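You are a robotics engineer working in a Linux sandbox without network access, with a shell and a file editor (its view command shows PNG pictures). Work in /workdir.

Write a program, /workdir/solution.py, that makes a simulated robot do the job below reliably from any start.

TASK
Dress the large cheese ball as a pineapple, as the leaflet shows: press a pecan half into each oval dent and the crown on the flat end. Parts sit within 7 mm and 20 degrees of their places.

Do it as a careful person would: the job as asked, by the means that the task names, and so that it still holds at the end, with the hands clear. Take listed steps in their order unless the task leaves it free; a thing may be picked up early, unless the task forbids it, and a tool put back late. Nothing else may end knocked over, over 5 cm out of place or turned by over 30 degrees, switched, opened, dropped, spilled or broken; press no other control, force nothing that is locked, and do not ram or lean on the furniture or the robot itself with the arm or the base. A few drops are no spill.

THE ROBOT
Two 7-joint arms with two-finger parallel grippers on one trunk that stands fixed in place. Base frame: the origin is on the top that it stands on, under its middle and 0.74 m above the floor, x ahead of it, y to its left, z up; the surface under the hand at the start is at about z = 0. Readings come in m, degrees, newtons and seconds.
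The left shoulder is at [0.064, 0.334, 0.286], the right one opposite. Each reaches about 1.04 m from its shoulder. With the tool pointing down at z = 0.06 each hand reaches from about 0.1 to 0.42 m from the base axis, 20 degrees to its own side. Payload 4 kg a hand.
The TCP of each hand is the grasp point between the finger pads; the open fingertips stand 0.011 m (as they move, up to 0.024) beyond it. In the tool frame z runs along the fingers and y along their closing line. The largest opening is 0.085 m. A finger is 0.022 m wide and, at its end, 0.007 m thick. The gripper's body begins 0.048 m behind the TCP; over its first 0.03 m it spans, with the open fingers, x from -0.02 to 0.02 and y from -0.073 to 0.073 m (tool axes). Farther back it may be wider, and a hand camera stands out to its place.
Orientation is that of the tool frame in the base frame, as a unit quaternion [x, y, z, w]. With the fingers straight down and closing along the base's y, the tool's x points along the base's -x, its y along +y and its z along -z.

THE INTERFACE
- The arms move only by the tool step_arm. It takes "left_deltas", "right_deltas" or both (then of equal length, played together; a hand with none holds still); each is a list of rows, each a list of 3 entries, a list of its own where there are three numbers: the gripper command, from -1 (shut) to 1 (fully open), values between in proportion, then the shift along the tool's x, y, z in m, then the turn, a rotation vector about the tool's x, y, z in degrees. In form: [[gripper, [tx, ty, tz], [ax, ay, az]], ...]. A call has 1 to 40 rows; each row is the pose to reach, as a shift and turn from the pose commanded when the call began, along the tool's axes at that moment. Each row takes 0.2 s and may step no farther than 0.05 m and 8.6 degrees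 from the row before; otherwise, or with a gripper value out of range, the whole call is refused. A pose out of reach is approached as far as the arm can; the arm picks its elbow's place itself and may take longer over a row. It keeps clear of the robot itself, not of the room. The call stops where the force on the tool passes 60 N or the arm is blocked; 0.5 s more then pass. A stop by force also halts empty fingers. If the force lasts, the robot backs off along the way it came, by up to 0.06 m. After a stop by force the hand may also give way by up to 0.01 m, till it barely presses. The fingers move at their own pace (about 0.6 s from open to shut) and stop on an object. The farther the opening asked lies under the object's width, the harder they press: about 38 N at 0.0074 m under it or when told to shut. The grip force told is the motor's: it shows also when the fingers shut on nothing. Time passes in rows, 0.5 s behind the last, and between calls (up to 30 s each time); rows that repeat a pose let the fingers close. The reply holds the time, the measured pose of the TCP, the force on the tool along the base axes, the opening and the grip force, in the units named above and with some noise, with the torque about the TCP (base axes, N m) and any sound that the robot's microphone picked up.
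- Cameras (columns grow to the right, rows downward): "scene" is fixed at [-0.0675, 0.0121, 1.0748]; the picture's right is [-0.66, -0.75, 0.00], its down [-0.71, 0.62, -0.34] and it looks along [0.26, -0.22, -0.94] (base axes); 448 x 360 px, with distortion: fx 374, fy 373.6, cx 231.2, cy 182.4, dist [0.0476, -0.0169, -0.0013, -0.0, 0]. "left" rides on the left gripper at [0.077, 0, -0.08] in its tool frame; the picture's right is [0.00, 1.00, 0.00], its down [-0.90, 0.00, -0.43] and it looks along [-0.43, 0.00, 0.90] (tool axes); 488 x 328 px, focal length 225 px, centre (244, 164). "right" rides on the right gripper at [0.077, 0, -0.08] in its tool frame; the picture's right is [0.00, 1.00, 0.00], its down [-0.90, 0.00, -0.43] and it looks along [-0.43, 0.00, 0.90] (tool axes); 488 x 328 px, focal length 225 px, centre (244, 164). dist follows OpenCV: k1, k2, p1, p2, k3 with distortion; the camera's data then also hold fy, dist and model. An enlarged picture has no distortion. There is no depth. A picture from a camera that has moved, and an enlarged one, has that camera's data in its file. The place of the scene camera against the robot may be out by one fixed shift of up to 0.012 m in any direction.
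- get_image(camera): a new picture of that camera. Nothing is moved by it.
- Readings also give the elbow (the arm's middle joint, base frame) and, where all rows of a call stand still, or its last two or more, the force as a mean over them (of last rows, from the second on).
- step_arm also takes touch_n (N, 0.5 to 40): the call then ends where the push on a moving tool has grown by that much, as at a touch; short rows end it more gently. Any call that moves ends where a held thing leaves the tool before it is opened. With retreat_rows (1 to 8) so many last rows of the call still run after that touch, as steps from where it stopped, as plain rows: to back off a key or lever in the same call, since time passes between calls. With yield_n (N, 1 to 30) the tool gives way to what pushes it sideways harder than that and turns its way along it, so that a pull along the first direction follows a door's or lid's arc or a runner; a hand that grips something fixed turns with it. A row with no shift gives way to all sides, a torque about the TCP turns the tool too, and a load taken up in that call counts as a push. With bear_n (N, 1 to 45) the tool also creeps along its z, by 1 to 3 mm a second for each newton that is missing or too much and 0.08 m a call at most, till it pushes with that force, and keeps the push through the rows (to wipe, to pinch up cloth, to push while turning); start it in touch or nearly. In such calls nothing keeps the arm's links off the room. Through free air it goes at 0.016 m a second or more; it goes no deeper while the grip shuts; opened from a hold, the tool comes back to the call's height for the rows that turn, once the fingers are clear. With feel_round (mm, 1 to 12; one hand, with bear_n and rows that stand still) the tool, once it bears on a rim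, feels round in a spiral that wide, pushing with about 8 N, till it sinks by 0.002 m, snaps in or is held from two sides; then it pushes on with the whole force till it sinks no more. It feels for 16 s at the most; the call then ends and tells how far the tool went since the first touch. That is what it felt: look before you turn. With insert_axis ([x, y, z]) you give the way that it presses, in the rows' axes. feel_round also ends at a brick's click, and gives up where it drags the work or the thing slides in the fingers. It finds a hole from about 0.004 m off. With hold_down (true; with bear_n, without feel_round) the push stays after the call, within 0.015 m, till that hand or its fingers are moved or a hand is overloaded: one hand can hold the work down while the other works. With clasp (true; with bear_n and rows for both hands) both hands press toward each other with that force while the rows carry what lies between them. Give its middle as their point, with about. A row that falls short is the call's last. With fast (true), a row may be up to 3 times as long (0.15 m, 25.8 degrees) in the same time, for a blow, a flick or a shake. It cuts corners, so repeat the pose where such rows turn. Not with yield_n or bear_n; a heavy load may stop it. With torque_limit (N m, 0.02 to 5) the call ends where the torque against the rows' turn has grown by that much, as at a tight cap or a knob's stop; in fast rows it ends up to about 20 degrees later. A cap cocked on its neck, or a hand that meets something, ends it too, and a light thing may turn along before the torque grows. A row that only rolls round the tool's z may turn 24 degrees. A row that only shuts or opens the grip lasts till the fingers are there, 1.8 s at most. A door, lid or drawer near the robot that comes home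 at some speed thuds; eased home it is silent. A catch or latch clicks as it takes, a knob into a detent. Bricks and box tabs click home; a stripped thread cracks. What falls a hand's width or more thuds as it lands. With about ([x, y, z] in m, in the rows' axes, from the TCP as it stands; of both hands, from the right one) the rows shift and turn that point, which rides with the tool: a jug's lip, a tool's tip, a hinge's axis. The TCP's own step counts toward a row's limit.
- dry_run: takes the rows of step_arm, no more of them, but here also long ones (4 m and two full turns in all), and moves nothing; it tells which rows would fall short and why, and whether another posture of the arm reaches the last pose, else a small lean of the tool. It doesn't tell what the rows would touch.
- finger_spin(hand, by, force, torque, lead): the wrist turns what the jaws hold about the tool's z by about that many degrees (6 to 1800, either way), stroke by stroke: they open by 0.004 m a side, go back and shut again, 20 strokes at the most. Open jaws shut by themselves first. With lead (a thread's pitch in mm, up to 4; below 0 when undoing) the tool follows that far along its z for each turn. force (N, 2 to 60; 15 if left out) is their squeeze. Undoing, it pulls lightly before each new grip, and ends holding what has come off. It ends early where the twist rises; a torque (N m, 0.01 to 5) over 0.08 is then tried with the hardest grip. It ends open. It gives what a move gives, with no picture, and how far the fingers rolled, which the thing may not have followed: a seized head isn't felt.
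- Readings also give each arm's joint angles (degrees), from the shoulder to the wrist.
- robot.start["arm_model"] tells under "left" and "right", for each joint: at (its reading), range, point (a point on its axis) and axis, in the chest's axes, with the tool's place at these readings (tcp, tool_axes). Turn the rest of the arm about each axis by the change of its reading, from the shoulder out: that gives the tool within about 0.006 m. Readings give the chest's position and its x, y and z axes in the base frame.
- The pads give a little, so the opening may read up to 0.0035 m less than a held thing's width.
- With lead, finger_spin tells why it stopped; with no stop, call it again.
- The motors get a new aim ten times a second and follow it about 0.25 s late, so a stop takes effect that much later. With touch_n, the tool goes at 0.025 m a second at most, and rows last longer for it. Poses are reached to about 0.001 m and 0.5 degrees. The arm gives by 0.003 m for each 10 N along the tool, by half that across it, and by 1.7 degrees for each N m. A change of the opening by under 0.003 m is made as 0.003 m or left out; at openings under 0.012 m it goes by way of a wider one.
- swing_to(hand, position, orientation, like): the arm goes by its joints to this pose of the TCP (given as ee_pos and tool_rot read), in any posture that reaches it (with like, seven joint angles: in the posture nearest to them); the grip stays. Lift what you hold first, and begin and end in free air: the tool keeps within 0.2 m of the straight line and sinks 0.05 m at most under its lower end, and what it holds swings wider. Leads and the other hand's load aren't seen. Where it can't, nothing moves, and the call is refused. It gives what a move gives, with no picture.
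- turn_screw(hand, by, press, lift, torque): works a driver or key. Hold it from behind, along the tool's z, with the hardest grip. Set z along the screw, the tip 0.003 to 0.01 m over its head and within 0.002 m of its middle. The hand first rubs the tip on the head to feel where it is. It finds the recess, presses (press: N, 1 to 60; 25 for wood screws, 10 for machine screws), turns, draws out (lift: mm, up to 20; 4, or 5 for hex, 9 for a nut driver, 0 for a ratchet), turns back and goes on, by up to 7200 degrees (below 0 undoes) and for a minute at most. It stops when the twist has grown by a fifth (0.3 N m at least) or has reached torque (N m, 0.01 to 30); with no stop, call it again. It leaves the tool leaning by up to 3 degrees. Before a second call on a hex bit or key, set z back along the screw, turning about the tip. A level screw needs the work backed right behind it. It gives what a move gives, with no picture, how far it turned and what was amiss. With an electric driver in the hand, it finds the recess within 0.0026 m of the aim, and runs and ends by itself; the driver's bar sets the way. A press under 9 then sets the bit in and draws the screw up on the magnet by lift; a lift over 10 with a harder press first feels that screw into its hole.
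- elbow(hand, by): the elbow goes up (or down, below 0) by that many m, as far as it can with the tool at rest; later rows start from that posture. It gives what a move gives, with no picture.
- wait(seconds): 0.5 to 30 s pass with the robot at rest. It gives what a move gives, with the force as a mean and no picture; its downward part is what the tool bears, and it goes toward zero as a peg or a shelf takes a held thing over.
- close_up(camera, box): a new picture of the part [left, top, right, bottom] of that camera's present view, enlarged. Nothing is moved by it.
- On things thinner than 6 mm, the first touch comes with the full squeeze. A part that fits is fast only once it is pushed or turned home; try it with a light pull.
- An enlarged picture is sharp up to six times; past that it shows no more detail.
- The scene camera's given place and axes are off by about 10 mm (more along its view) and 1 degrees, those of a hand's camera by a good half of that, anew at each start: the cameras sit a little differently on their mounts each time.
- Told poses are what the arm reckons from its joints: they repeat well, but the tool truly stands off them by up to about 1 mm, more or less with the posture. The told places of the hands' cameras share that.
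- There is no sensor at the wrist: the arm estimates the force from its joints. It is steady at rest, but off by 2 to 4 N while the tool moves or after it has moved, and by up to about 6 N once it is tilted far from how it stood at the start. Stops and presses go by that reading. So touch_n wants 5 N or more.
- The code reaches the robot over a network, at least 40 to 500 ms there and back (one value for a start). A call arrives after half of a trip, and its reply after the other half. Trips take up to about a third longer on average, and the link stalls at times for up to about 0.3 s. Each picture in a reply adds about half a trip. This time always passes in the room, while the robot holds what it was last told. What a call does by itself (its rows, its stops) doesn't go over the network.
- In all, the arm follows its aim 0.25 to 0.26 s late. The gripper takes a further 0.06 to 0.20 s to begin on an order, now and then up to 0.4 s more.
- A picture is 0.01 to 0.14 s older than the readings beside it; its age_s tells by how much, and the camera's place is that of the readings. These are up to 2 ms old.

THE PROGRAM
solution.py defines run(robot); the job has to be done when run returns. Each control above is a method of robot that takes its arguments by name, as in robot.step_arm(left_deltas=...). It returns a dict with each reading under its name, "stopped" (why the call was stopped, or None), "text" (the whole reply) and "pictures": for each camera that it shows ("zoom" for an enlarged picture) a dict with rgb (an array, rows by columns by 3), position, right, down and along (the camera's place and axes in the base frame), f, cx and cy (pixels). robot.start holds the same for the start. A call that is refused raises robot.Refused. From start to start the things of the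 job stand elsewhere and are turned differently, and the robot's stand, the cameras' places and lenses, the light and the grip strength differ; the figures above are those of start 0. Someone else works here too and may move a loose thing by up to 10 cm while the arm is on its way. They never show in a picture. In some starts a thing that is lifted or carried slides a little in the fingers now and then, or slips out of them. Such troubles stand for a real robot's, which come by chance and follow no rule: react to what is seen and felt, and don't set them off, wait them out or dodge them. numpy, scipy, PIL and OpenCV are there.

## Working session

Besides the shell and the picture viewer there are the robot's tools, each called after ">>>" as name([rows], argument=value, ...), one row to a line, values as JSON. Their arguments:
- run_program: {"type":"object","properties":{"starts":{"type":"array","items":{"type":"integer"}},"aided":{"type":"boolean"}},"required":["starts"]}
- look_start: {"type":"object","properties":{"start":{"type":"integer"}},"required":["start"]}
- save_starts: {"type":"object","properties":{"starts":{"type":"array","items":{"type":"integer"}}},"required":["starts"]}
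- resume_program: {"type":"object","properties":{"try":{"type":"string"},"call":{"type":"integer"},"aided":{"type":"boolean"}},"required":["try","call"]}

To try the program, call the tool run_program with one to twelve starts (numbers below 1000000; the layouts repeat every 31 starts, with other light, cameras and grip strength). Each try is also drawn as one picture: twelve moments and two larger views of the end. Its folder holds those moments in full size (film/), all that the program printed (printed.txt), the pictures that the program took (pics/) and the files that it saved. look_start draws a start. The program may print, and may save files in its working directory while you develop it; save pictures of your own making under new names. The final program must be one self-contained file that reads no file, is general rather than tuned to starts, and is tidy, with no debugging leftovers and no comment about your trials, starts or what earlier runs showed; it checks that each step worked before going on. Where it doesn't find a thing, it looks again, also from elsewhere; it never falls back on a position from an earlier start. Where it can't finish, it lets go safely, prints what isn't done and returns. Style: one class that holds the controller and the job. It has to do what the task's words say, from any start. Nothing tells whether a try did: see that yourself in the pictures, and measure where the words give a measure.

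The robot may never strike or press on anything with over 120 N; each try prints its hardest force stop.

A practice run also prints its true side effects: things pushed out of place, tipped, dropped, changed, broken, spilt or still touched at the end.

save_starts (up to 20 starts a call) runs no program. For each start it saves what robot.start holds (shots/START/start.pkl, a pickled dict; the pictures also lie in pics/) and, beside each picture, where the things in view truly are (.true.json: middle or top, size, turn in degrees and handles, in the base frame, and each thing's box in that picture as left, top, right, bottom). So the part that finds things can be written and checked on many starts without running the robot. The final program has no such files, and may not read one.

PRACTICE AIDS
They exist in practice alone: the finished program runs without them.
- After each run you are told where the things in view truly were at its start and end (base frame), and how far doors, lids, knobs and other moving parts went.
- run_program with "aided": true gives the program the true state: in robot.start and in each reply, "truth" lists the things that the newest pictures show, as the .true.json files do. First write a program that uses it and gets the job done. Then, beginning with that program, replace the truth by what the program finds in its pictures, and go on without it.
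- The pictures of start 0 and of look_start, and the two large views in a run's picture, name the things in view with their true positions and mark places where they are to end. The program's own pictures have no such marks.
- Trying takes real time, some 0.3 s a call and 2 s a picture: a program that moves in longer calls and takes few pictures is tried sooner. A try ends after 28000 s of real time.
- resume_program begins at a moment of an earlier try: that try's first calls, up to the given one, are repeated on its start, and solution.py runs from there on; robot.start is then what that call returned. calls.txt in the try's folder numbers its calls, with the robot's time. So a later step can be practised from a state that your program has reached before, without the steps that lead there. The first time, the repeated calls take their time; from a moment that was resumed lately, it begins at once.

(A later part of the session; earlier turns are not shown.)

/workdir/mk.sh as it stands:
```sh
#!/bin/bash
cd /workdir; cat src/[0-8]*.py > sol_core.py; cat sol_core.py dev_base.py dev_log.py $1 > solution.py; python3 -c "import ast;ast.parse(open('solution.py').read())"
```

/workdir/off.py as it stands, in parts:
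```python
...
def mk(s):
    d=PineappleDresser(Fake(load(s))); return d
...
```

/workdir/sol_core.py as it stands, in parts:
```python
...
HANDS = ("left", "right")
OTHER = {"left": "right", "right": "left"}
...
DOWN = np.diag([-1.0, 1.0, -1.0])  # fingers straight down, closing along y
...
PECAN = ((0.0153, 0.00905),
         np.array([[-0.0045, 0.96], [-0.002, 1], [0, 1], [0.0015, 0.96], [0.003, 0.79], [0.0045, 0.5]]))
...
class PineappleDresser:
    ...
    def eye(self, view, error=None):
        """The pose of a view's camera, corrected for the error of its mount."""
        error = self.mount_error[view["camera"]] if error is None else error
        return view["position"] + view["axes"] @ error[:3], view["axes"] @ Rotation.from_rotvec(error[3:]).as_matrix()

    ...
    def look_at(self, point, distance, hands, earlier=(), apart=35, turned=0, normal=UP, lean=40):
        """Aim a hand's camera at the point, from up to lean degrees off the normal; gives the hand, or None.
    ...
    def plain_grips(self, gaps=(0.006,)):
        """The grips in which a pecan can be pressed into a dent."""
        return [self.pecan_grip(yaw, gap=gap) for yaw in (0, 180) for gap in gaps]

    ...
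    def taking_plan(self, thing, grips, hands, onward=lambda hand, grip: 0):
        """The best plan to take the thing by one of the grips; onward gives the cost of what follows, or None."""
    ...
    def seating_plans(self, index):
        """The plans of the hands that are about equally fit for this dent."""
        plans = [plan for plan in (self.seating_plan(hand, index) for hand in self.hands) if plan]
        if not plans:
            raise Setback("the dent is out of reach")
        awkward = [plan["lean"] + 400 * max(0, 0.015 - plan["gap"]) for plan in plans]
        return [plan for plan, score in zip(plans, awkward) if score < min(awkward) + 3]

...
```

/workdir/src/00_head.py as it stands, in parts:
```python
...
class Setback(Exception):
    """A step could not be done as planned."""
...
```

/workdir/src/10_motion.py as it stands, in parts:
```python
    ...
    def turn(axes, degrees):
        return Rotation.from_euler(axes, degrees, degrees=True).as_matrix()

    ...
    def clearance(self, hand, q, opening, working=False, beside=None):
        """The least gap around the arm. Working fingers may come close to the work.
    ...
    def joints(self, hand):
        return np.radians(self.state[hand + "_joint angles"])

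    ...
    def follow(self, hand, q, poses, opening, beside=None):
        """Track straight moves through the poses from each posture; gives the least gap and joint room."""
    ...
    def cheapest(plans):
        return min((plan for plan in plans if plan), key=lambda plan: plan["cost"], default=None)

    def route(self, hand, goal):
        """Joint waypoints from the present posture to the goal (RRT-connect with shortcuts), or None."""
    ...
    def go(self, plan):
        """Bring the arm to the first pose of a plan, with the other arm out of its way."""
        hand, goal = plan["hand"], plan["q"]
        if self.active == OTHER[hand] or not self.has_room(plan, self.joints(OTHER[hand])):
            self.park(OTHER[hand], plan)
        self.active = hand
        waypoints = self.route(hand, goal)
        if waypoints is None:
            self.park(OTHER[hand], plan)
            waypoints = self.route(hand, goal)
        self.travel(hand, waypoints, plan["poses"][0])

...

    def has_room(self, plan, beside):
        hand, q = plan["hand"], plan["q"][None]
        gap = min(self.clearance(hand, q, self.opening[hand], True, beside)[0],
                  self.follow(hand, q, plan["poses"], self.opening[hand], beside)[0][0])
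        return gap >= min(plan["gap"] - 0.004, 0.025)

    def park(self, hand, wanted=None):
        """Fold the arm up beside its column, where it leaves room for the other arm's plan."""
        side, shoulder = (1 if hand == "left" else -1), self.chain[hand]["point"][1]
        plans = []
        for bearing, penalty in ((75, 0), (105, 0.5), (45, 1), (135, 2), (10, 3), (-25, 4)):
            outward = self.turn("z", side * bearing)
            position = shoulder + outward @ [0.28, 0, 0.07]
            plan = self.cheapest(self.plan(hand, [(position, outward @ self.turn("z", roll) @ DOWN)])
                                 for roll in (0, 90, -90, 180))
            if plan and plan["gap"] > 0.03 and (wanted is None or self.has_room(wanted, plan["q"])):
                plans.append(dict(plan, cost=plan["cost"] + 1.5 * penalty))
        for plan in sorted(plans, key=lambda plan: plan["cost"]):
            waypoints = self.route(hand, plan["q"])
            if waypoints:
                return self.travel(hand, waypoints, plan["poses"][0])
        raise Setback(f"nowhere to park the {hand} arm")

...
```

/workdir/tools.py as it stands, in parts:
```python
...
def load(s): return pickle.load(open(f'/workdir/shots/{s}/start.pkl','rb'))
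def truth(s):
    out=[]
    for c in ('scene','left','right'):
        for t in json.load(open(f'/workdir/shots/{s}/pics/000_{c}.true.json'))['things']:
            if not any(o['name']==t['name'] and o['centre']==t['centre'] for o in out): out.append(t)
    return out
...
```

```bash
cd /workdir; cat src/50_job.py src/90_run.py; cat dev_base.py dev_log.py dev5.py; cat t.py
```

```text
    # ------------------------------------------------------------------ the pecans

    def seating_plan(self, hand, index):
        """A plan to hold a pecan into a dent; the fingers lean off its normal only where the arm needs that."""
        dent, plans = self.on_ball(DENTS[index]), []
        for lean in (0, 4, 8, 12, 16):
            for leaning in self.leanings(lean):
                pecan = self.placed(dent, (self.reach(PECAN, -leaning[2]) * UP, leaning))
                for grip in self.plain_grips():
                    tool = self.placed(pecan, grip["pose"])
                    plan = self.plan(hand, [self.backed(tool, 0.045), tool], RELEASE_OPENING)
                    if plan:
                        plans.append(dict(plan, lean=lean, cost=plan["cost"] + 0.25 * lean))
            if any(plan["gap"] > 0.015 or plan["lean"] < lean for plan in plans):
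                break
        return self.cheapest(plans)

    def seating_plans(self, index):
        """The plans of the hands that are about equally fit for this dent."""
        plans = [plan for plan in (self.seating_plan(hand, index) for hand in self.hands) if plan]
        if not plans:
            raise Setback("the dent is out of reach")
        awkward = [plan["lean"] + 400 * max(0, 0.015 - plan["gap"]) for plan in plans]
        return [plan for plan, score in zip(plans, awkward) if score < min(awkward) + 3]

    def choose_pecan(self, index, hands):
        """The loose pecan to try next. Those near the platter, which both hands reach, are kept for last."""
        def order(pecan):
            if self.lies_on_ball(pecan):
                off = [np.linalg.norm(pecan - self.pecan_place(dent)[0]) for dent in range(len(DENTS))]
                waiting = min(off) < 0.008 and np.argmin(off) != index
                return self.tries_at(pecan) + (2 if waiting else -2)
            reaching = [hand for hand in hands if np.linalg.norm(pecan - self.chain[hand]["point"][1]) < 0.7]
            return (self.tries_at(pecan) + 0.7 * (not reaching) + 0.15 * (self.active not in reaching)
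                    - 0.5 * np.linalg.norm(pecan - self.platter[0]))

        def fewest_tries():
            return min(map(self.tries_at, self.pecans), default=4)

        patience = 2 if len(self.pecans) + len(self.filled) >= len(DENTS) else 0
        while fewest_tries() > patience and self.look_further():
            pass
        if fewest_tries() in (4, 9):
            self.ground[:] = UNSEEN
            while fewest_tries() > 2 and self.look_further(0.28):
                pass
        if not self.pecans:
            raise Setback("no loose pecan is seen")
        return min(self.pecans, key=order)

    def shift_pecan(self, pecan, hands):
        """Turn a pecan over, or lay it flat where one of these hands can take it in a plain grip."""
        pose = pecan["pose"]
        upside_down = pose[1][2, 2] < 0
        if abs(pose[1][2, 1]) > 0.85:
            plan = self.taking_plan(pecan, self.edge_grips(pose), self.hands)
        else:
            plan = upside_down and pecan["flat"] and self.taking_plan(pecan, self.flipping_grips(), self.hands)
        side = FLIP if upside_down and not plan else np.eye(3)
        plan = plan or self.taking_plan(pecan, self.shifting_grips(side), self.hands)
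        if not plan:
            if self.to_crown(pose[0] + 0.05 * UP) < 0.1 and not self.crowned:
                return self.shift_crown(self.measure_crown(), self.crowning_ways())
            raise Setback("no grip fits the pecan")
        self.take(plan, pecan)
        grips, hands = (self.flipping_grips(), self.hands) if side is FLIP else (self.plain_grips(), hands)
        self.put_down(lambda spot: self.taking_plan({"solid": PECAN, "pose": self.placed(spot, (0.0045 * UP, side))},
                                                    grips, hands))

    def pecan_place(self, index):
        return self.backed(self.on_ball(DENTS[index]), -0.0045)

    def is_seated(self, pose, index):
        """Whether a pecan at this pose lies well within what is allowed."""
        place, axes = self.pecan_place(index)
        turned = min(self.twist(pose[1], axes @ self.turn("z", yaw)) for yaw in (0, 180))
        return np.linalg.norm(pose[0] - place) < 0.0045 and turned < 13

    def press_home(self, plan, index, pecan):
        """From hovering, press on the pecan in a dent with the shut fingertips, and check that it stays."""
        hand, (hover, (_, axes)) = plan["hand"], plan["poses"]
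        normal = self.on_ball(DENTS[index])[1][:, 2]
        top = pecan[0] + 0.0045 * normal - self.tip_reach(0) * axes[:, 2], axes
        self.set_opening(hand, 0)
        felt = self.press(hand, top, normal, np.arange(0.004, -0.0061, -0.001), 5)
        self.withdraw(hand, hover)
        self.set_opening(hand, 0.03)
        if not felt or not self.pecan_in(hand, index):
            raise Setback("the pecan did not stay in its dent")
        self.filled.add(index)
        self.forget_pecan(pecan[0])

    def pecan_in(self, hand, index):
        """The pose of the pecan that the hand's camera sees well seated in a dent, dome up, or None."""
        dent, place = self.on_ball(DENTS[index]), self.pecan_place(index)
        sighting = self.sight(self.photo(hand, place[0], 0.028), PECAN, place[0], 0.012)
        if not sighting or sighting["grooves"] < 0.04:
            return None
        pose, misfit = self.fit_solid(PECAN, [sighting], place, dent, True)
        return pose if misfit < 0.9 and self.is_seated(pose, index) else None

    def hover_at_ball(self, planner):
        """Go to the first pose of a plan; if the platter has moved, measure it and plan anew. Gives the plan."""
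        for again in (False, True):
            plan = planner()
            if not plan:
                raise Setback("that place on the ball is out of reach")
            self.go(plan)
            if again or self.platter_stands(self.photo(plan["hand"])):
                return plan
            self.locate_platter()

    def seat_pecan(self, index):
        """Lay the held pecan into its dent, let go and press it home."""
        hand = self.held["hand"]
        plan = self.hover_at_ball(lambda: self.seating_plan(hand, index))
        hover, tool = plan["poses"]
        heights = np.r_[0.007, 0.005, 0.0035, np.arange(0.002, -0.003, -0.0007)]
        self.press(hand, tool, self.on_ball(DENTS[index])[1][:, 2], heights, 2.5)
        self.held = None
        self.set_opening(hand, RELEASE_OPENING)
        self.withdraw(hand, hover)
        pecan = self.pecan_in(hand, index)
        if not pecan:
            raise Setback("the pecan does not lie well in its dent")
        self.press_home(plan, index, pecan)

    def fill_dent(self, index):
        """One try to fill a dent; it may end with a pecan only brought into a better place."""
        if self.holds(PECAN):
            return self.seat_pecan(index)
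        plans = self.seating_plans(index)
        hands = [plan["hand"] for plan in plans]
        self.tried.append(self.choose_pecan(index, hands))
        pecan = self.inspect(PECAN, self.tried[-1])
        place = self.tried[-1] = pecan["pose"][0]
        if any(self.is_seated(pecan["pose"], other) for other in self.filled):
            return self.forget_pecan(place)
        if self.is_seated(pecan["pose"], index):
            plan = self.cheapest(plans)
            self.go(plan)
            return self.press_home(plan, index, pecan["pose"])
        ready = pecan["flat"] and pecan["pose"][1][2, 2] > 0
        plan = ready and self.taking_plan(pecan, self.plain_grips((0.006, 0.0035, 0.002)), hands)
        if plan:
            self.take(plan, pecan, for_ball=True)
            self.seat_pecan(index)
        elif not ready or self.tries_at(place) > 1 or all(map(self.tries_at, self.pecans)):
            self.shift_pecan(pecan, hands)

    def firm_up(self, index):
        """Press a seated pecan once more, since the fingers may have loosened it while laying its neighbours."""
        self.holds(None)
        hand = min(self.seating_plans(index), key=lambda plan: plan["cost"] + 3 * (plan["hand"] != self.active))["hand"]
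        self.set_opening(hand, 0.03)
        plan = self.hover_at_ball(lambda: self.seating_plan(hand, index))
        pecan = self.pecan_in(hand, index)
        self.filled.discard(index)
        if not pecan:
            raise Setback("a pecan has left its place")
        self.press_home(plan, index, pecan)

    # ------------------------------------------------------------------ the crown

    def crowning_plan(self, hand, slant, roll):
        """A plan to hold the crown onto the flat end in this grip, and to draw the open fingers back."""
        seat, plans = self.on_ball(SEAT), []
        normal = seat[1][:, 2]
        for side in (180, 165, 195, 150, 210, 130, 230):
            axes = seat[1] @ self.turn("zyz", [roll, slant, side]) @ DOWN
            tool = self.backed((seat[0] + 0.059 * normal, axes), -self.palm_depth(slant))
            before = tool[0] + 0.015 * normal, axes
            poses = [(before[0] + 0.02 * normal + 0.03 * UP, axes), before, tool, before, self.backed(before, 0.065)]
            plan = self.over_platter(self.finger_room(tool, 2 * TUFT_RADIUS, 0.008)) and self.plan(hand, poses, 0.07)
            if plan:
                plans.append(dict(plan, cost=plan["cost"] + abs(side - 180) / 50))
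        return self.cheapest(plans)

    def crowning_ways(self, any_grip=False):
        """What crowning costs for each hand, slant and roll; plain grips count only where the palm cannot push."""
        ways = {}
        for slants in (PALM_SLANTS, PLAIN_SLANTS):
            if any_grip or not ways:
                for way in product(self.hands, slants, (0, 180)):
                    plan = self.crowning_plan(*way)
                    if plan:
                        ways[way] = 0.5 * plan["cost"]
        return ways

    def crown_taking_plan(self, crown, ways):
        return self.taking_plan(crown, self.crown_grips(crown["pose"]), self.hands,
                                lambda hand, grip: ways.get((hand, grip["slant"], grip["roll"])))

    def shift_crown(self, crown, ways):
        """Bring the crown to a free spot from which it can be taken to the ball in one of these ways."""
        plan = self.taking_plan(crown, self.crown_grips(crown["pose"]), self.hands)
        if not plan:
            raise Setback("no grip fits the crown")
        self.take(plan, crown)
        resting = (0.06 * UP, np.eye(3)) if plan["grip"]["slant"] <= 60 else (TUFT_RADIUS * UP, crown["pose"][1])
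        self.put_down(lambda spot: all(np.linalg.norm(spot[0] - pecan) > 0.12 for pecan in self.pecans)
                      and self.crown_taking_plan({"solid": CROWN, "pose": self.placed(spot, resting)}, ways))

    def measure_crown(self):
        """Inspect the crown, after a search if its place is not known."""
        for distance in (0.42, 0.34):
            if self.crown is None:
                self.note_crown(self.photo("scene"))
            while self.crown is None and self.look_further(distance):
                pass
            if self.crown:
                crown = self.inspect(CROWN, self.crown[0])
                self.crown = crown["pose"]
                return crown
            self.ground[:] = UNSEEN
        raise Setback("the crown is not seen")

    def crown_error(self):
        """How far the crown is from the middle of the flat end; infinite unless it stands on that."""
        seat = self.on_ball(SEAT)
        offset = (self.backed(self.crown, 0.03)[0] - seat[0]) @ seat[1]
        on_seat = abs(offset[2] - 0.029) < 0.008 and self.angle(self.crown[1][:, 2], seat[1][:, 2]) < 9
        return np.linalg.norm(offset[:2]) if on_seat else np.inf

    def press_crown(self):
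        """Press the held crown onto the flat end, and keep pushing while the fingers open."""
        hand, grip = self.held["hand"], self.held["grip"]
        _, before, tool, _, clear = self.hover_at_ball(
            lambda: self.crowning_plan(hand, grip["slant"], grip["roll"]))["poses"]
        seat = self.on_ball(SEAT)
        normal = seat[1][:, 2]
        self.glide(hand, before)
        if not self.press(hand, tool, normal, PALM_STEPS, 7):
            raise Setback("the crown did not meet the flat end")
        self.held, self.crown = None, (seat[0] + 0.059 * normal, seat[1])
        further = self.aim[hand][0] - (0.001 if grip["depth"] else 0.003) * normal, tool[1]
        self.glide(hand, further, opening=0.07, step=0.001, rest=3, within=0.012)
        self.glide(hand, before, step=0.003, within=0.012)
        self.withdraw(hand, clear)

    def put_on_crown(self, tries):
        """One try to put the crown on; it counts once the crown is seen to stay there."""
        if self.holds(CROWN):
            return self.press_crown()
        crown, allowed = self.measure_crown(), min(0.004 + 0.0003 * tries, 0.006)
        if allowed < self.crown_error() < 0.015:
            self.locate_platter()
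            self.crown = crown["pose"]
        if self.crown_error() <= allowed:
            self.crowned = True
            return
        ways = self.crowning_ways(any_grip=tries > 7)
        plan = self.crown_taking_plan(crown, ways)
        if plan:
            self.take(plan, crown, for_ball=True)
            self.press_crown()
        else:
            self.shift_crown(crown, ways)

    # ------------------------------------------------------------------ the job

    def has_time(self):
        return self.state["t"] < self.deadline

    def get_bearings(self):
        views = [self.as_view(camera, picture) for camera, picture in self.robot.start["pictures"].items()]
        self.find_leaflet(views)
        self.find_platter(views)
        for view in views:
            if view["camera"] in HANDS:
                self.take_note(view)
            self.note_crown(view)
        while self.crown is None and self.look_further(0.42):
            pass

    def recover(self):
        """After a setback: get clear of the work and, if the hand was at the platter, look that over."""
        hand = self.active
        pose = self.aim[hand] = self.pose(hand)
        if self.to_low_things(self.backed(pose, -0.02)[0]) < 0.025:
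            if not self.held and self.is_holding(hand):
                self.set_opening(hand, min(self.state[hand + "_grip_width"] + 0.007, FULL_OPENING))
            self.withdraw(hand, *self.way_to(pose)[1::-1])
        if self.calibrated and self.to_platter_rim(pose[0]) < 0.04 and self.has_time():
            self.locate_platter()

    def attempt(self, step, *arguments):
        """Run a step; after a setback, make ready for the next one."""
        for action in (lambda: step(*arguments), self.recover, self.recover, self.recover):
            try:
                return action()
            except (Setback, ValueError, self.robot.Refused) as setback:
                print(f"Setback: {setback}.")

    def fill_dents(self):
        for index in range(len(DENTS)):
            for _ in range(15):
                if index not in self.filled and self.has_time():
                    self.attempt(self.fill_dent, index)

    def finish(self):
        """Empty the hand, take it away and tell what is not done."""
        for _ in range(3):
            self.attempt(self.holds, None)
        self.attempt(self.park, self.active)
        empty = [index + 1 for index in range(len(DENTS)) if index not in self.filled]
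        if empty:
            print(f"Not done: no pecan sits in dents {empty}.")
        if not self.crowned:
            print("Not done: the crown does not sit on the flat end.")

    def dress(self):
        self.get_bearings()
        for _ in range(3):
            if not self.calibrated:
                self.attempt(self.calibrate)
        self.fill_dents()
        for index in sorted(self.filled):
            self.attempt(self.firm_up, index)
        self.fill_dents()
        self.deadline = self.state["t"] + TIME_FOR_CROWN
        for tries in range(20):
            if not self.crowned and self.has_time():
                self.attempt(self.put_on_crown, tries)
        self.finish()


def run(robot):
    PineappleDresser(robot).dress()

import pickle, sys, time, traceback
np.set_printoptions(suppress=True,precision=4,linewidth=160)
class Spy:
    def __init__(s,r): s.r=r; s.start=r.start; s.Refused=r.Refused; s.n=0; s.truth=r.start.get('truth'); s.pic=None; s.calls=0
    def __getattr__(s,k):
        def f(**a):
            o=getattr(s.r,k)(**a); s.calls+=1
            if o.get('pictures'):
                s.truth=o.get('truth'); s.pic=list(o['pictures'].values())[0]; s.n+=1
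            if 'sound' in o['text'].lower() or 'thud' in o['text'].lower(): print('   SOUND',[l for l in o['text'].split('\n') if 'sound' in l.lower() or 'thud' in l.lower()])
            return o
        return f
class Dev(PineappleDresser):
    keep=True
    def __init__(s,robot): super().__init__(Spy(robot))
    def photo(s,camera,point=None,radius=None):
        v=super().photo(camera,point,radius); v['n']=s.robot.n; v['truth']=s.robot.truth
        if s.keep:
            p=dict(s.robot.pic); p['rgb']=cv2.imencode('.png',p['rgb'])[1]
            pickle.dump(dict(pic=p,camera=camera,point=point,radius=radius,truth=s.robot.truth,mount=dict(s.mount_error),platter=s.platter,leaflet=s.leaflet,filled=set(s.filled),wood=dict(s.wood),state={k:v for k,v in s.state.items() if k not in('pictures','truth','text','arm_model')},call=s.robot.calls),open('v%03d.pkl'%s.robot.n,'wb'))
        return v
    def swing(s,h,pose,q):
        q0=s.joints(h)
        try: super().swing(h,pose,q)
        finally:
            dq=np.degrees(s.joints(h)-q)
            if np.abs(dq).max()>15: print('  SWING DEVIATES call',s.robot.calls,h,'from',np.degrees(q0).round(1),'like',np.degrees(q).round(1),'got',np.degrees(s.joints(h)).round(1),pose[0])
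    def log(s,h,tag=''):
        o=s.state; p,R=s.pose(h)
        print(tag,'dev',((s.aim[h][0]-p)@R*1e3).round(1),'F',(np.array(o[h+'_contact_force'])@R).round(1),'w',o[h+'_grip_width'],'gf',o[h+'_grip_force'],o['stopped'] or '')
    def near(s,p,name='pecan half'):
        T=[t for t in s.robot.truth or [] if t['name']==name]
        if not T: return None
        return min(T,key=lambda t:np.linalg.norm(np.array(t['centre'])-p))
def tp(t):
    return t and (t['centre'],t['yaw'],t['tilt'])
class D(Dev):
    def say(s,*a): print('[%d c%d p%d]'%(s.state['t'],s.robot.calls,s.robot.n),*a,flush=True)
    def fit_rims(s,traced,hands=()):
        m=super().fit_rims(traced,hands); s.say('fit',[len(r[0]) for v,r in traced],round(m,2),s.place_of(s.platter),*[(h,(s.mount_error[h][:3]*1e3).round(1),np.degrees(s.mount_error[h][3:]).round(2)) for h in hands], tp(s.near(s.platter[0],'large cheese ball'))); return m
    def inspect(s,solid,near):
        s.say('inspect','pecan' if solid is PECAN else 'crown',near.round(3),'hints',len(s.pecans))
        t=super().inspect(solid,near); p,R=t['pose']
        s.say('   ->',p.round(4),'yaw %.0f tilt %.0f'%(s.heading(R[:,0 if solid is PECAN else 2]),s.angle(R[:,2],UP)),'flat',t['flat'],'mis %.2f'%t['misfit'],np.round([x['grooves'] for x in t['sightings']],3),'true',tp(s.near(p,'pecan half' if solid is PECAN else 'pineapple crown')))
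        return t
    def look_further(s,d=.36):
        r=super().look_further(d); s.say('look_further',r,len(s.pecans)); return r
    def take(s,plan,thing,for_ball=False):
        g=plan['grip']; R=plan['poses'][-1][1]
        s.say('take',plan['hand'],'cost %.1f gap %.4f w %.4f tilt %.0f'%(g['cost'],g['gap'],g['width'],s.angle(-R[:,2],UP)),'clear %.3f'%plan['gap'],g.get('slant',''))
        super().take(plan,thing,for_ball); s.log(plan['hand'],'    lifted')
    def put_down(s,*a):
        s.say('put_down'); super().put_down(*a); s.say('   at',s.aim[s.active][0])
    def press(s,hand,pose,normal,heights,force):
        pushes=[]; out=[]; r=False
        for height in heights:
            s.glide(hand,(pose[0]+height*normal,pose[1]),rest=3,within=.012)
            pushes.append(normal@s.state[hand+'_contact_force']); out.append('%.1f:%.1f'%(1e3*(s.pose(hand)[0]-pose[0])@normal,pushes[-1]-pushes[0]))
            if pushes[-1]-pushes[0]>force: r=True; break
        s.say('   press',hand,r,'lean %.0f'%s.angle(-pose[1][:,2],normal),'F0 %.1f'%pushes[0],' '.join(out)); return r
    def fit_solid(s,solid,sightings,first,floor=None,flat=False):
        r=super().fit_solid(solid,sightings,first,floor,flat); s.lastfit=r,sightings; return r
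    def pecan_in(s,hand,index):
        s.lastfit=None; r=super().pecan_in(hand,index); c,R=s.backed(s.on_ball(DENTS[index]),-.0045); msg=''
        if s.lastfit:
            (p,A),m=s.lastfit[0]; msg='err %s yaw %.0f mis %.2f gr %.3f'%(((p-c)@R*1e3).round(1),s.heading(R.T@A[:,0]),m,s.lastfit[1][0]['grooves'])
        t=s.near(c); b=s.near(c,'large cheese ball')
        if t and b:
            keep=s.platter; s.platter=(np.r_[b['centre'][:2],0],s.turn('z',b['yaw'])); c2,R2=s.backed(s.on_ball(DENTS[index]),-.0045); s.platter=keep
            msg+=' TRUE err %s yaw %.0f tilt %.0f'%(((t['centre']-c2)@R2*1e3).round(0),(t['yaw']-s.heading(R2[:,0])+90)%180-90,t['tilt']-s.angle(R2[:,2],UP))
        s.say('   in',index,bool(r),msg); return r
    def match_platter(s,view,reach):
        b=s.place_of(s.platter); r=super().match_platter(view,reach); d=s.place_of(s.platter)-b
        s.say('   match',r,(d*[1e3,1e3,1]).round(1)); return r
    def fill_dent(s,i): s.say('=== dent',i); super().fill_dent(i)
    def park(s,h,w=None): s.say('park',h); super().park(h,w)
    def crown_error(s):
        r=super().crown_error(); c=s.near(s.platter[0],'pineapple crown'); b=s.near(s.platter[0],'large cheese ball'); m=''
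        if c and b:
            keep=s.platter; s.platter=(np.r_[b['centre'][:2],0],s.turn('z',b['yaw'])); seat=s.on_ball(SEAT); s.platter=keep
            m=((c['centre']-seat[0])@seat[1]*1e3).round(0),c['tilt']
        s.say('   crown error %.1f'%(1e3*r),'TRUE',m); return r
    def locate_platter(s): s.say('locate_platter'); super().locate_platter()
    def firm_up(s,i): s.say('=== firm',i); super().firm_up(i)
    def put_on_crown(s,i): s.say('=== crown',i); super().put_on_crown(i)
    def route(s,h,g):
        t=time.process_time(); r=super().route(h,g); t=time.process_time()-t
        if r is None or t>3: s.say('   route',h,r and len(r),'%.1fs'%t,np.degrees(s.joints(h)).round(),np.degrees(g).round())
        return r
    def attempt(s,step,*a):
        def f(*a):
            try: return step(*a)
            except ValueError: traceback.print_exc(file=sys.stdout); raise
        super().attempt(f,*a)
    def final(s):
        T={}
        for cam in ('scene',):
            s.robot.get_image(camera=cam)
        tr=s.robot.truth
        if not tr: return ''
        b=s.near(s.platter[0],'large cheese ball')
        if not b: return 'ball hidden'
        s.platter=(np.r_[b['centre'][:2],0],s.turn('z',b['yaw'])); out=[]
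        for i in range(14):
            c,R=s.pecan_place(i); t=s.near(c)
            out.append('%.0f/%.0f'%(1e3*np.linalg.norm(t['centre']-c),abs((t['yaw']-s.heading(R[:,0])+90)%180-90)) if t else '-')
        c=s.near(s.platter[0],'pineapple crown'); seat=s.on_ball(SEAT)
        return ' '.join(out)+' crown '+(str((((c['centre']-seat[0])@seat[1]*1e3).round(0),c['tilt'])) if c else '-')
    def recover(s): s.log(s.active,'recover'); super().recover()
def run(robot):
    so=sys.stdout; sys.stdout=open('log.txt','w'); t0=time.time(); d=D(robot); d.deadline=2600
    try: d.dress()
    except Exception: traceback.print_exc(file=sys.stdout); traceback.print_exc(file=so)
    d.say('end real',time.time()-t0,'cpu',time.process_time()); f=d.final(); d.say('FINAL',f); sys.stdout.close(); sys.stdout=so
    print('filled',len(d.filled),'crowned',d.crowned,'setbacks',open('log.txt').read().count('Setback'),f)
from off import *
import time
Ls=pickle.load(open('v/L.pkl','rb'))
for s in (0,5,13,25,26,28):
    d=mk(s); T=truth(s); d.leaflet,d.platter=Ls[s]; d.state=dict(d.state)
    cr=[t for t in T if t['name']=='pineapple crown'][0]; d.crown=(np.r_[cr['centre'][:2],.06],np.eye(3))
    stat=[]
    def travel(hand,w,pose):
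        if w is None: stat.append(None); raise Setback('no way')
        stat.append(len(w)); d.state[hand+'_joint angles']=np.degrees(w[-1]); d.aim[hand]=pose
    d.travel=travel; t0=time.time()
    P=[t for t in T if t['name']=='pecan half']
    for i,t in enumerate(P):
        try:
            e=[]
            for k in range(2):
                h=d.look_at(np.array(t['centre']),.19,HANDS,e); e.append(d.aim[h][1])
            pl=d.taking_plan({'solid':PECAN,'pose':(np.array(t['centre']),d.turn('z',t['yaw']))},d.plain_grips(),HANDS)
            if pl: d.go(pl)
            d.go(d.cheapest(d.seating_plans(i)))
        except (Setback,KeyError) as e: print(e)
    t1=time.time(); W=d.crowning_ways(); t2=time.time(); c=d.crown_taking_plan({'solid':CROWN,'pose':d.crown},W)
    print(s,len(stat),'none',stat.count(None),'multi',sum(x is not None and x>1 for x in stat),'%.0fs'%(t1-t0),'ways %.1fs'%(t2-t1),{k:round(v,1) for k,v in W.items() if k[2]==0},c and (c['hand'],c['grip']['slant']),flush=True)
```

```bash
cd /workdir; cat off.py; cat > t2.py <<'EOF'
from off import *
import time
Ls=pickle.load(open('v/L.pkl','rb'))
for s in (0,13):
    d=mk(s); T=truth(s); d.leaflet,d.platter=Ls[s]; d.state=dict(d.state)
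    cr=[t for t in T if t['name']=='pineapple crown'][0]; d.crown=(np.r_[cr['centre'][:2],.06],np.eye(3))
    def travel(hand,w,pose):
        if w is None: raise Setback('no way')
        d.state[hand+'_joint angles']=np.degrees(w[-1]); d.aim[hand]=pose
    d.travel=travel
    op=d.park
    def park(hand,wanted=None):
        try: op(hand,wanted)
        except Setback:
            print('PARKFAIL',s,hand,'q',np.degrees(d.joints(hand)).round(),'other',np.degrees(d.joints(OTHER[hand])).round(),'wanted',wanted['poses'][0][0].round(3),np.degrees(wanted['q']).round(),'gap',round(wanted['gap'],3))
            side, shoulder = (1 if hand == "left" else -1), d.chain[hand]["point"][1]
            for bearing in (75,105,45,135,10,-25):
                outward=d.turn('z',side*bearing); position=shoulder+outward@[.28,0,.07]
                plan=d.cheapest(d.plan(hand,[(position,outward@d.turn('z',roll)@DOWN)]) for roll in (0,90,-90,180))
                print('  ',bearing,plan and (round(plan['gap'],3),d.has_room(wanted,plan['q']),np.degrees(plan['q']).round(),bool(d.route(hand,plan['q']))))
            raise
    d.park=park
    P=[t for t in T if t['name']=='pecan half']
    for i,t in enumerate(P):
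        try:
            e=[]
            for k in range(2):
                h=d.look_at(np.array(t['centre']),.19,HANDS,e); e.append(d.aim[h][1])
            pl=d.taking_plan({'solid':PECAN,'pose':(np.array(t['centre']),d.turn('z',t['yaw']))},d.plain_grips(),HANDS)
            if pl: d.go(pl)
            d.go(d.cheapest(d.seating_plans(i)))
        except (Setback,KeyError) as e: print(e)
EOF
./mk.sh dev5.py; timeout 550 python3 t2.py
```

```text
from tools import *
import subprocess; subprocess.run('cat src/[0-8]*.py > sol_core.py',shell=True,cwd='/workdir')
from sol_core import *
np.set_printoptions(suppress=True,precision=3,linewidth=170)
class Fake:
    def __init__(s,o): s.start=o
def mk(s):
    d=PineappleDresser(Fake(load(s))); return d
def tleaf(d,s):
    lf=[t for t in truth(s) if t['name']=='leaflet']
    if not lf: return None
    lf=lf[0]; Rl=d.turn('z',lf['yaw']+90); return (np.r_[lf['centre'][:2],0]-Rl[:,0]*.0925,Rl)
def tplat(d,s):
    b=[t for t in truth(s) if t['name']=='large cheese ball']
    return (np.r_[b[0]['centre'][:2],0],d.turn('z',b[0]['yaw'])) if b else None
def restore(run,n,d=None):
    o=vp(run,n); s=int(run.split('start')[1])%31; d=d or mk(s)
    d.wood=o['wood']; d.mount_error=o['mount']; d.platter=o['platter']; d.leaflet=o['leaflet']; d.filled=o['filled']; d.state=o['state']
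    v=d.as_view(o['camera'],o['pic']); return d,v,o
PARKFAIL 0 left q [-13.  -9.  53. 102.   7.  83.  80.] other [ 15.  34. -19. 111.  54.  52.  49.] wanted [ 0.504 -0.276  0.092] [-16.  40. -35. 103.  30.  47. 118.] gap 0.024
   75 (np.float64(0.057), np.False_, array([-13.,  -9.,  53., 102.,   7.,  83.,  80.]), True)
   105 (np.float64(0.048), np.False_, array([-22., -17.,  63., 103.,  16.,  85.,  68.]), True)
   45 (np.float64(0.13), np.False_, array([ -1.,  -6.,  40., 102.,   4.,  83.,  85.]), True)
   135 None
   10 (np.float64(0.157), np.False_, array([ 12.,  -5.,  21., 102.,   2.,  83.,  89.]), True)
   -25 (np.float64(0.154), np.False_, array([ 25.,  -4.,   1., 101.,   0.,  83.,  91.]), True)
nowhere to park the left arm
PARKFAIL 0 left q [-13.  -9.  53. 102.   7.  83.  80.] other [ 53.  35.   0. 108.  51.  39.  27.] wanted [ 0.5   -0.023  0.092] [ 26.  44. -16.  84.  14.  53.  -5.] gap 0.026
   75 (np.float64(0.057), np.False_, array([-13.,  -9.,  53., 102.,   7.,  83.,  80.]), True)
   105 (np.float64(0.048), np.False_, array([-22., -17.,  63., 103.,  16.,  85.,  68.]), True)
   45 (np.float64(0.13), np.False_, array([ -1.,  -6.,  40., 102.,   4.,  83.,  85.]), True)
   135 None
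   10 (np.float64(0.157), np.False_, array([ 12.,  -5.,  21., 102.,   2.,  83.,  89.]), True)
   -25 (np.float64(0.154), np.False_, array([ 25.,  -4.,   1., 101.,   0.,  83.,  91.]), True)
nowhere to park the left arm
PARKFAIL 13 left q [-43.  -9.  53. 103.   7.  83.  80.] other [ 138.   48.    4.   86.   27.   63. -153.] wanted [-0.098  0.107  0.092] [  81.   46.  -48.   99.   41.   54. -149.] gap 0.006
   75 None
   105 (np.float64(0.044), np.False_, array([-43.,  -9.,  53., 103.,   7.,  83.,  80.]), True)
   45 None
   135 (np.float64(0.102), np.False_, array([-52., -18.,  63., 103.,  16.,  85.,  67.]), True)
   10 None
   -25 (np.float64(0.117), np.False_, array([ 25.,  -4.,   1., 102.,   0.,  83.,  91.]), True)
nowhere to park the left arm
no way
PARKFAIL 13 right q [ 95.  32. -43. 130.  47.  55. 124.] other [-25. -16.  63. 103.  14.  85. -20.] wanted [ 0.055 -0.122  0.092] [ 78.  36. -18. 102.  15.  44.  22.] gap 0.032
   75 None
   105 None
   45 (np.float64(0.053), np.False_, array([ 17.,  -9.,  54., 102.,   8.,  83.,  81.]), True)
   135 None
   10 (np.float64(0.057), np.False_, array([ 52., -10.,  54., 103.,   8.,  83.,  80.]), True)
   -25 (np.float64(0.101), np.False_, array([ 25.,  -5.,   1., 102.,   0.,  83.,  91.]), True)
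nowhere to park the right arm
```

```bash
cd /workdir; python3 - <<'EOF'
p='src/10_motion.py'; s=open(p).read()
old=s[s.index("    def has_room(self, plan, beside):"):s.index("    def park(self, hand")]
new='''    def has_room(self, plan, beside):
        """Whether the other arm, in this posture, keeps out of the way of a plan."""
        hand, q, opening = plan["hand"], plan["q"][None], self.opening[plan["hand"]]

        def gap(other):
            return min(self.clearance(hand, q, opening, True, other)[0],
                       self.follow(hand, q, plan["poses"], opening, other)[0][0])

        together = gap(beside)
        return together > 0.025 or together > gap(None) - 0.004

'''
open(p,'w').write(s.replace(old,new))
EOF
./mk.sh dev5.py; timeout 550 python3 t2.py
```

```text
PARKFAIL 0 right q [-76.  -4.  -1. 101.  -0.  83.  90.] other [ 23.  44. -72. 121.  63.  53. 110.] wanted [ 0.18  -0.075  0.099] [ 67.  56. -43.  86.  50.  91.  82.] gap 0.02
   75 (np.float64(0.156), np.False_, array([-76.,  -4.,  -1., 101.,  -0.,  83.,  90.]), True)
   105 (np.float64(0.114), np.False_, array([-89.,  -4.,  14., 101.,   1.,  83.,  88.]), True)
   45 (np.float64(0.157), np.False_, array([-62.,  -3., -15., 101.,  -1.,  83.,  92.]), True)
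   135 None
   10 (np.float64(0.157), np.False_, array([-54.,  -4., -39., 100.,  -3.,  83.,  96.]), True)
   -25 (np.float64(0.144), np.False_, array([-38.,  -6., -54., 101.,  -5.,  83., 100.]), True)
nowhere to park the right arm
```

```bash
cd /workdir; python3 - <<'EOF'
p='src/10_motion.py'; s=open(p).read()
old=s[s.index("    def has_room(self, plan, beside):"):s.index("    def park(self, hand")]
new='''    def least_gap(self, plan, beside=None):
        """The least gap all through a plan, with the other arm in the posture beside."""
        hand, q, opening = plan["hand"], plan["q"][None], self.opening[plan["hand"]]
        return min(self.clearance(hand, q, opening, True, beside)[0],
                   self.follow(hand, q, plan["poses"], opening, beside)[0][0])

'''
s=s.replace(old,new)
s=s.replace('''        if self.active == OTHER[hand] or not self.has_room(plan, self.joints(OTHER[hand])):
''','''        gap = self.least_gap(plan, self.joints(OTHER[hand]))
        if self.active == OTHER[hand] or gap < 0.025 and gap < self.least_gap(plan) - 0.004:
''')
s=s.replace('''            if plan and plan["gap"] > 0.03 and (wanted is None or self.has_room(wanted, plan["q"])):
                plans.append(dict(plan, cost=plan["cost"] + 1.5 * penalty))
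''','''            if plan and plan["gap"] > 0.03:
                gap = self.least_gap(wanted, plan["q"]) if wanted else 1
                if gap > 0.003:
                    plans.append(dict(plan, cost=plan["cost"] + 1.5 * penalty + 1000 * max(0, 0.025 - gap)))
''')
open(p,'w').write(s)
EOF
grep -n has_room src/*.py; sed -i 's/d.has_room(wanted,plan\[.q.\])/d.least_gap(wanted,plan["q"])/' t2.py; ./mk.sh dev5.py; timeout 550 python3 t2.py
```

```text
(no output)
```

>>> run_program(starts=[0,2,13,26], aided=true)

```text
start 0: the program ran to its end; ended at 2997 s after 1672 calls; force stops 0; side effects: none; picture: runs/051_start0/film.png
truly, at the start (base frame, m): large cheese ball middle [0.361, -0.223, 0.029], turned -92.0 degrees; pecan half middle [0.399, -0.002, 0.005], turned -148.0 degrees; pecan half middle [0.337, -0.458, 0.013], turned 23.0 degrees; pecan half middle [0.371, 0.065, 0.009], turned -85.0 degrees; pecan half middle [0.166, -0.213, 0.005], turned -157.0 degrees; pecan half middle [0.448, 0.013, 0.005], turned 107.0 degrees; pecan half middle [0.503, -0.594, 0.005], turned -155.0 degrees; pecan half middle [0.415, 0.065, 0.005], turned 32.0 degrees; pecan half middle [0.504, -0.276, 0.005], turned -28.0 degrees; pecan half middle [0.359, 0.248, 0.005], turned 56.0 degrees; pecan half middle [0.5, -0.023, 0.005], turned 40.0 degrees; pecan half middle [0.188, -0.01, 0.005], turned 31.0 degrees; pecan half middle [0.37, -0.524, 0.013], turned -26.0 degrees; pineapple crown middle [0.498, -0.497, 0.05], turned 180.0 degrees; pecan board middle [0.344, -0.548, 0.004], turned -99.0 degrees; leaflet middle [0.636, -0.21, 0.133], turned -90.0 degrees
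truly, at the end (base frame, m): large cheese ball middle [0.361, -0.222, 0.029], turned -92.0 degrees; pecan half middle [0.338, -0.131, 0.051], turned 83.0 degrees; pecan half middle [0.449, -0.199, 0.017], turned 91.0 degrees; pecan half middle [0.391, -0.175, 0.057], turned -91.0 degrees; pecan half middle [0.392, -0.133, 0.051], turned -87.0 degrees; pecan half middle [0.389, -0.218, 0.056], turned 86.0 degrees; pecan half middle [0.36, -0.24, 0.056], turned -92.0 degrees; pecan half middle [0.364, -0.153, 0.059], turned 88.0 degrees; pecan half middle [0.438, -0.204, 0.016], turned -89.0 degrees; pecan half middle [0.363, -0.196, 0.061], turned 87.0 degrees; pecan half middle [0.437, -0.194, 0.027], turned -96.0 degrees; pecan half middle [0.251, -0.208, 0.005], turned -118.0 degrees; pecan half middle [0.425, -0.199, 0.038], turned -93.0 degrees; pecan half middle [0.335, -0.174, 0.057], turned 87.0 degrees; pecan half middle [0.366, -0.109, 0.048], turned 88.0 degrees; pineapple crown middle [0.357, -0.324, 0.05], turned -1.0 degrees
filled 9 crowned True setbacks 34 1/1 1/0 1/0 2/0 2/0 1/0 1/0 35/2 1/0 1/0 15/0 34/2 33/1 34/1 crown (array([ 1., -0., 48.]), 60)

start 2: the program ran to its end; ended at 2942 s after 1579 calls; force stops 0; side effects: none; picture: runs/051_start2/film.png
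truly, at the start (base frame, m): large cheese ball middle [0.41, -0.126, 0.029], turned -92.0 degrees; pecan half middle [0.372, -0.347, 0.013], turned -18.0 degrees; pecan half middle [0.236, -0.1, 0.005], turned -174.0 degrees; pecan half middle [0.252, -0.034, 0.005], turned -105.0 degrees; pecan half middle [0.571, 0.143, 0.005], turned 51.0 degrees; pecan half middle [0.441, 0.172, 0.005], turned -85.0 degrees; pecan half middle [0.402, -0.395, 0.013], turned 105.0 degrees; pecan half middle [0.489, 0.163, 0.005], turned 138.0 degrees; pecan half middle [0.373, 0.127, 0.005], turned 50.0 degrees; pineapple crown middle [0.616, -0.377, 0.05], turned 178.0 degrees; pecan board middle [0.343, -0.437, 0.004], turned -95.0 degrees; leaflet middle [0.631, -0.104, 0.133], turned -91.0 degrees; pecan board middle [0.29, 0.218, 0.004], turned -55.0 degrees
truly, at the end (base frame, m): large cheese ball middle [0.41, -0.126, 0.029], turned -92.0 degrees; pecan half middle [0.493, -0.086, 0.017], turned 128.0 degrees; pecan half middle [0.448, -0.13, 0.051], turned 87.0 degrees; pecan half middle [0.49, -0.11, 0.013], turned 90.0 degrees; pecan half middle [0.411, -0.155, 0.053], turned -92.0 degrees; pecan half middle [0.413, -0.013, 0.048], turned 89.0 degrees; pecan half middle [0.412, -0.056, 0.059], turned -92.0 degrees; pecan half middle [0.488, -0.11, 0.022], turned -76.0 degrees; pecan half middle [0.44, -0.036, 0.05], turned -87.0 degrees; pecan half middle [0.448, -0.076, 0.054], turned -93.0 degrees; pecan half middle [0.383, -0.119, 0.056], turned -90.0 degrees; pecan half middle [0.411, -0.099, 0.061], turned 88.0 degrees; pecan half middle [0.522, -0.105, 0.005], turned -97.0 degrees; pecan half middle [0.384, -0.078, 0.057], turned -92.0 degrees; pecan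 half middle [0.386, -0.035, 0.051], turned -97.0 degrees; pineapple crown middle [0.406, -0.228, 0.051], turned -10.0 degrees
filled 7 crowned True setbacks 32 2/0 2/0 12/0 2/1 11/2 1/1 14/1 2/0 1/0 1/0 31/0 32/1 25/7 34/1 crown (array([-0., -0., 48.]), 60)

start 13: the program ran to its end; ended at 3034 s after 1729 calls; force stops 0; side effects: none; picture: runs/051_start13/film.png
truly, at the start (base frame, m): large cheese ball middle [0.326, -0.184, 0.029], turned -145.0 degrees; pecan half middle [0.224, 0.013, 0.005], turned -96.0 degrees; pecan half middle [0.684, -0.318, 0.005], turned 87.0 degrees; pecan half middle [0.304, 0.079, 0.005], turned -12.0 degrees; pecan half middle [0.522, -0.351, 0.013], turned -60.0 degrees; pecan half middle [0.175, -0.012, 0.005], turned 11.0 degrees; pecan half middle [0.365, -0.397, 0.005], turned -118.0 degrees; pecan half middle [-0.098, 0.107, 0.005], turned 176.0 degrees; pecan half middle [0.415, -0.556, 0.005], turned 123.0 degrees; pecan half middle [0.269, 0.184, 0.005], turned -174.0 degrees; pecan half middle [0.336, -0.439, 0.005], turned -154.0 degrees; pecan half middle [0.055, -0.122, 0.005], turned -126.0 degrees; pecan half middle [0.453, -0.513, 0.005], turned -152.0 degrees; pecan half middle [0.042, 0.167, 0.013], turned -176.0 degrees; pecan half middle [0.597, -0.228, 0.005], turned -11.0 degrees; pineapple crown middle [0.679, -0.164, 0.05], turned 127.0 degrees
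truly, at the end (base frame, m): large cheese ball middle [0.332, -0.174, 0.029], turned -144.0 degrees; pecan half middle [0.385, -0.058, 0.015], turned -171.0 degrees; pecan half middle [0.391, -0.131, 0.059], turned 36.0 degrees; pecan half middle [0.32, -0.183, 0.056], turned 35.0 degrees; pecan half middle [0.353, -0.195, 0.055], turned -146.0 degrees; pecan half middle [0.454, -0.159, 0.016], turned -115.0 degrees; pecan half middle [0.307, -0.086, 0.015], turned 37.0 degrees; pecan half middle [0.345, -0.069, 0.016], turned 19.0 degrees; pecan half middle [0.353, -0.158, 0.061], turned -146.0 degrees; pecan half middle [0.438, -0.195, 0.015], turned -132.0 degrees; pecan half middle [0.271, -0.117, 0.015], turned 42.0 degrees; pecan half middle [0.452, -0.087, 0.023], turned 36.0 degrees; pecan half middle [0.389, -0.17, 0.056], turned -144.0 degrees; pecan half middle [0.405, -0.226, 0.014], turned 49.0 degrees; pecan half middle [0.353, -0.12, 0.056], turned 36.0 degrees; pineapple crown middle [0.248, -0.231, 0.05], turned -90.0 degrees
filled 13 crowned True setbacks 17 1/2 5/0 2/1 40/0 4/1 5/1 2/0 33/3 33/5 33/5 31/1 32/1 32/6 31/6 crown (array([ 0., -3., 47.]), 60)

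start 26: the program ran to its end; ended at 3336 s after 2076 calls; force stops 0; side effects: none; picture: runs/051_start26/film.png
truly, at the start (base frame, m): large cheese ball middle [0.272, -0.049, 0.029], turned 15.0 degrees; pecan half middle [0.429, 0.201, 0.005], turned -79.0 degrees; pecan half middle [0.319, -0.409, 0.013], turned 9.0 degrees; pecan half middle [0.491, 0.134, 0.005], turned -170.0 degrees; pecan half middle [0.417, -0.319, 0.005], turned -128.0 degrees; pecan half middle [0.272, 0.152, 0.013], turned 162.0 degrees; pecan half middle [0.36, -0.453, 0.013], turned -143.0 degrees; pecan half middle [0.384, 0.209, 0.013], turned 77.0 degrees; pecan half middle [0.551, -0.328, 0.005], turned -126.0 degrees; pecan half middle [0.179, 0.318, 0.005], turned -51.0 degrees; pecan half middle [0.47, -0.373, 0.005], turned -158.0 degrees; pecan half middle [0.512, -0.131, 0.005], turned 149.0 degrees; pecan half middle [0.391, -0.233, 0.005], turned 161.0 degrees; pecan half middle [0.345, 0.251, 0.013], turned -126.0 degrees; pecan half middle [0.47, -0.48, 0.005], turned 70.0 degrees; pineapple crown middle [0.615, -0.425, 0.05], turned -8.0 degrees
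truly, at the end (base frame, m): large cheese ball middle [0.269, -0.05, 0.029], turned 15.0 degrees; pecan half middle [0.199, -0.069, 0.059], turned -165.0 degrees; pecan half middle [0.263, -0.13, 0.017], turned 18.0 degrees; pecan half middle [0.246, -0.056, 0.061], turned -164.0 degrees; pecan half middle [0.282, -0.125, 0.021], turned 26.0 degrees; pecan half middle [0.214, -0.026, 0.054], turned 17.0 degrees; pecan half middle [0.222, 0.019, 0.013], turned -165.0 degrees; pecan half middle [0.173, 0.0, 0.013], turned 27.0 degrees; pecan half middle [0.273, -0.142, 0.016], turned 18.0 degrees; pecan half middle [0.303, -0.134, 0.015], turned -171.0 degrees; pecan half middle [0.166, 0.055, 0.005], turned 55.0 degrees; pecan half middle [0.26, -0.017, 0.053], turned -165.0 degrees; pecan half middle [0.232, -0.099, 0.054], turned -164.0 degrees; pecan half middle [0.285, -0.045, 0.056], turned -164.0 degrees; pecan half middle [0.308, -0.115, 0.013], turned 22.0 degrees; pineapple crown middle [0.367, -0.022, 0.05], turned 80.0 degrees
filled 7 crowned True setbacks 50 2/1 4/0 1/1 41/0 11/1 11/2 9/2 34/1 33/5 33/5 27/3 28/0 28/4 26/7 crown (array([ 1.,  2., 48.]), 60)
```

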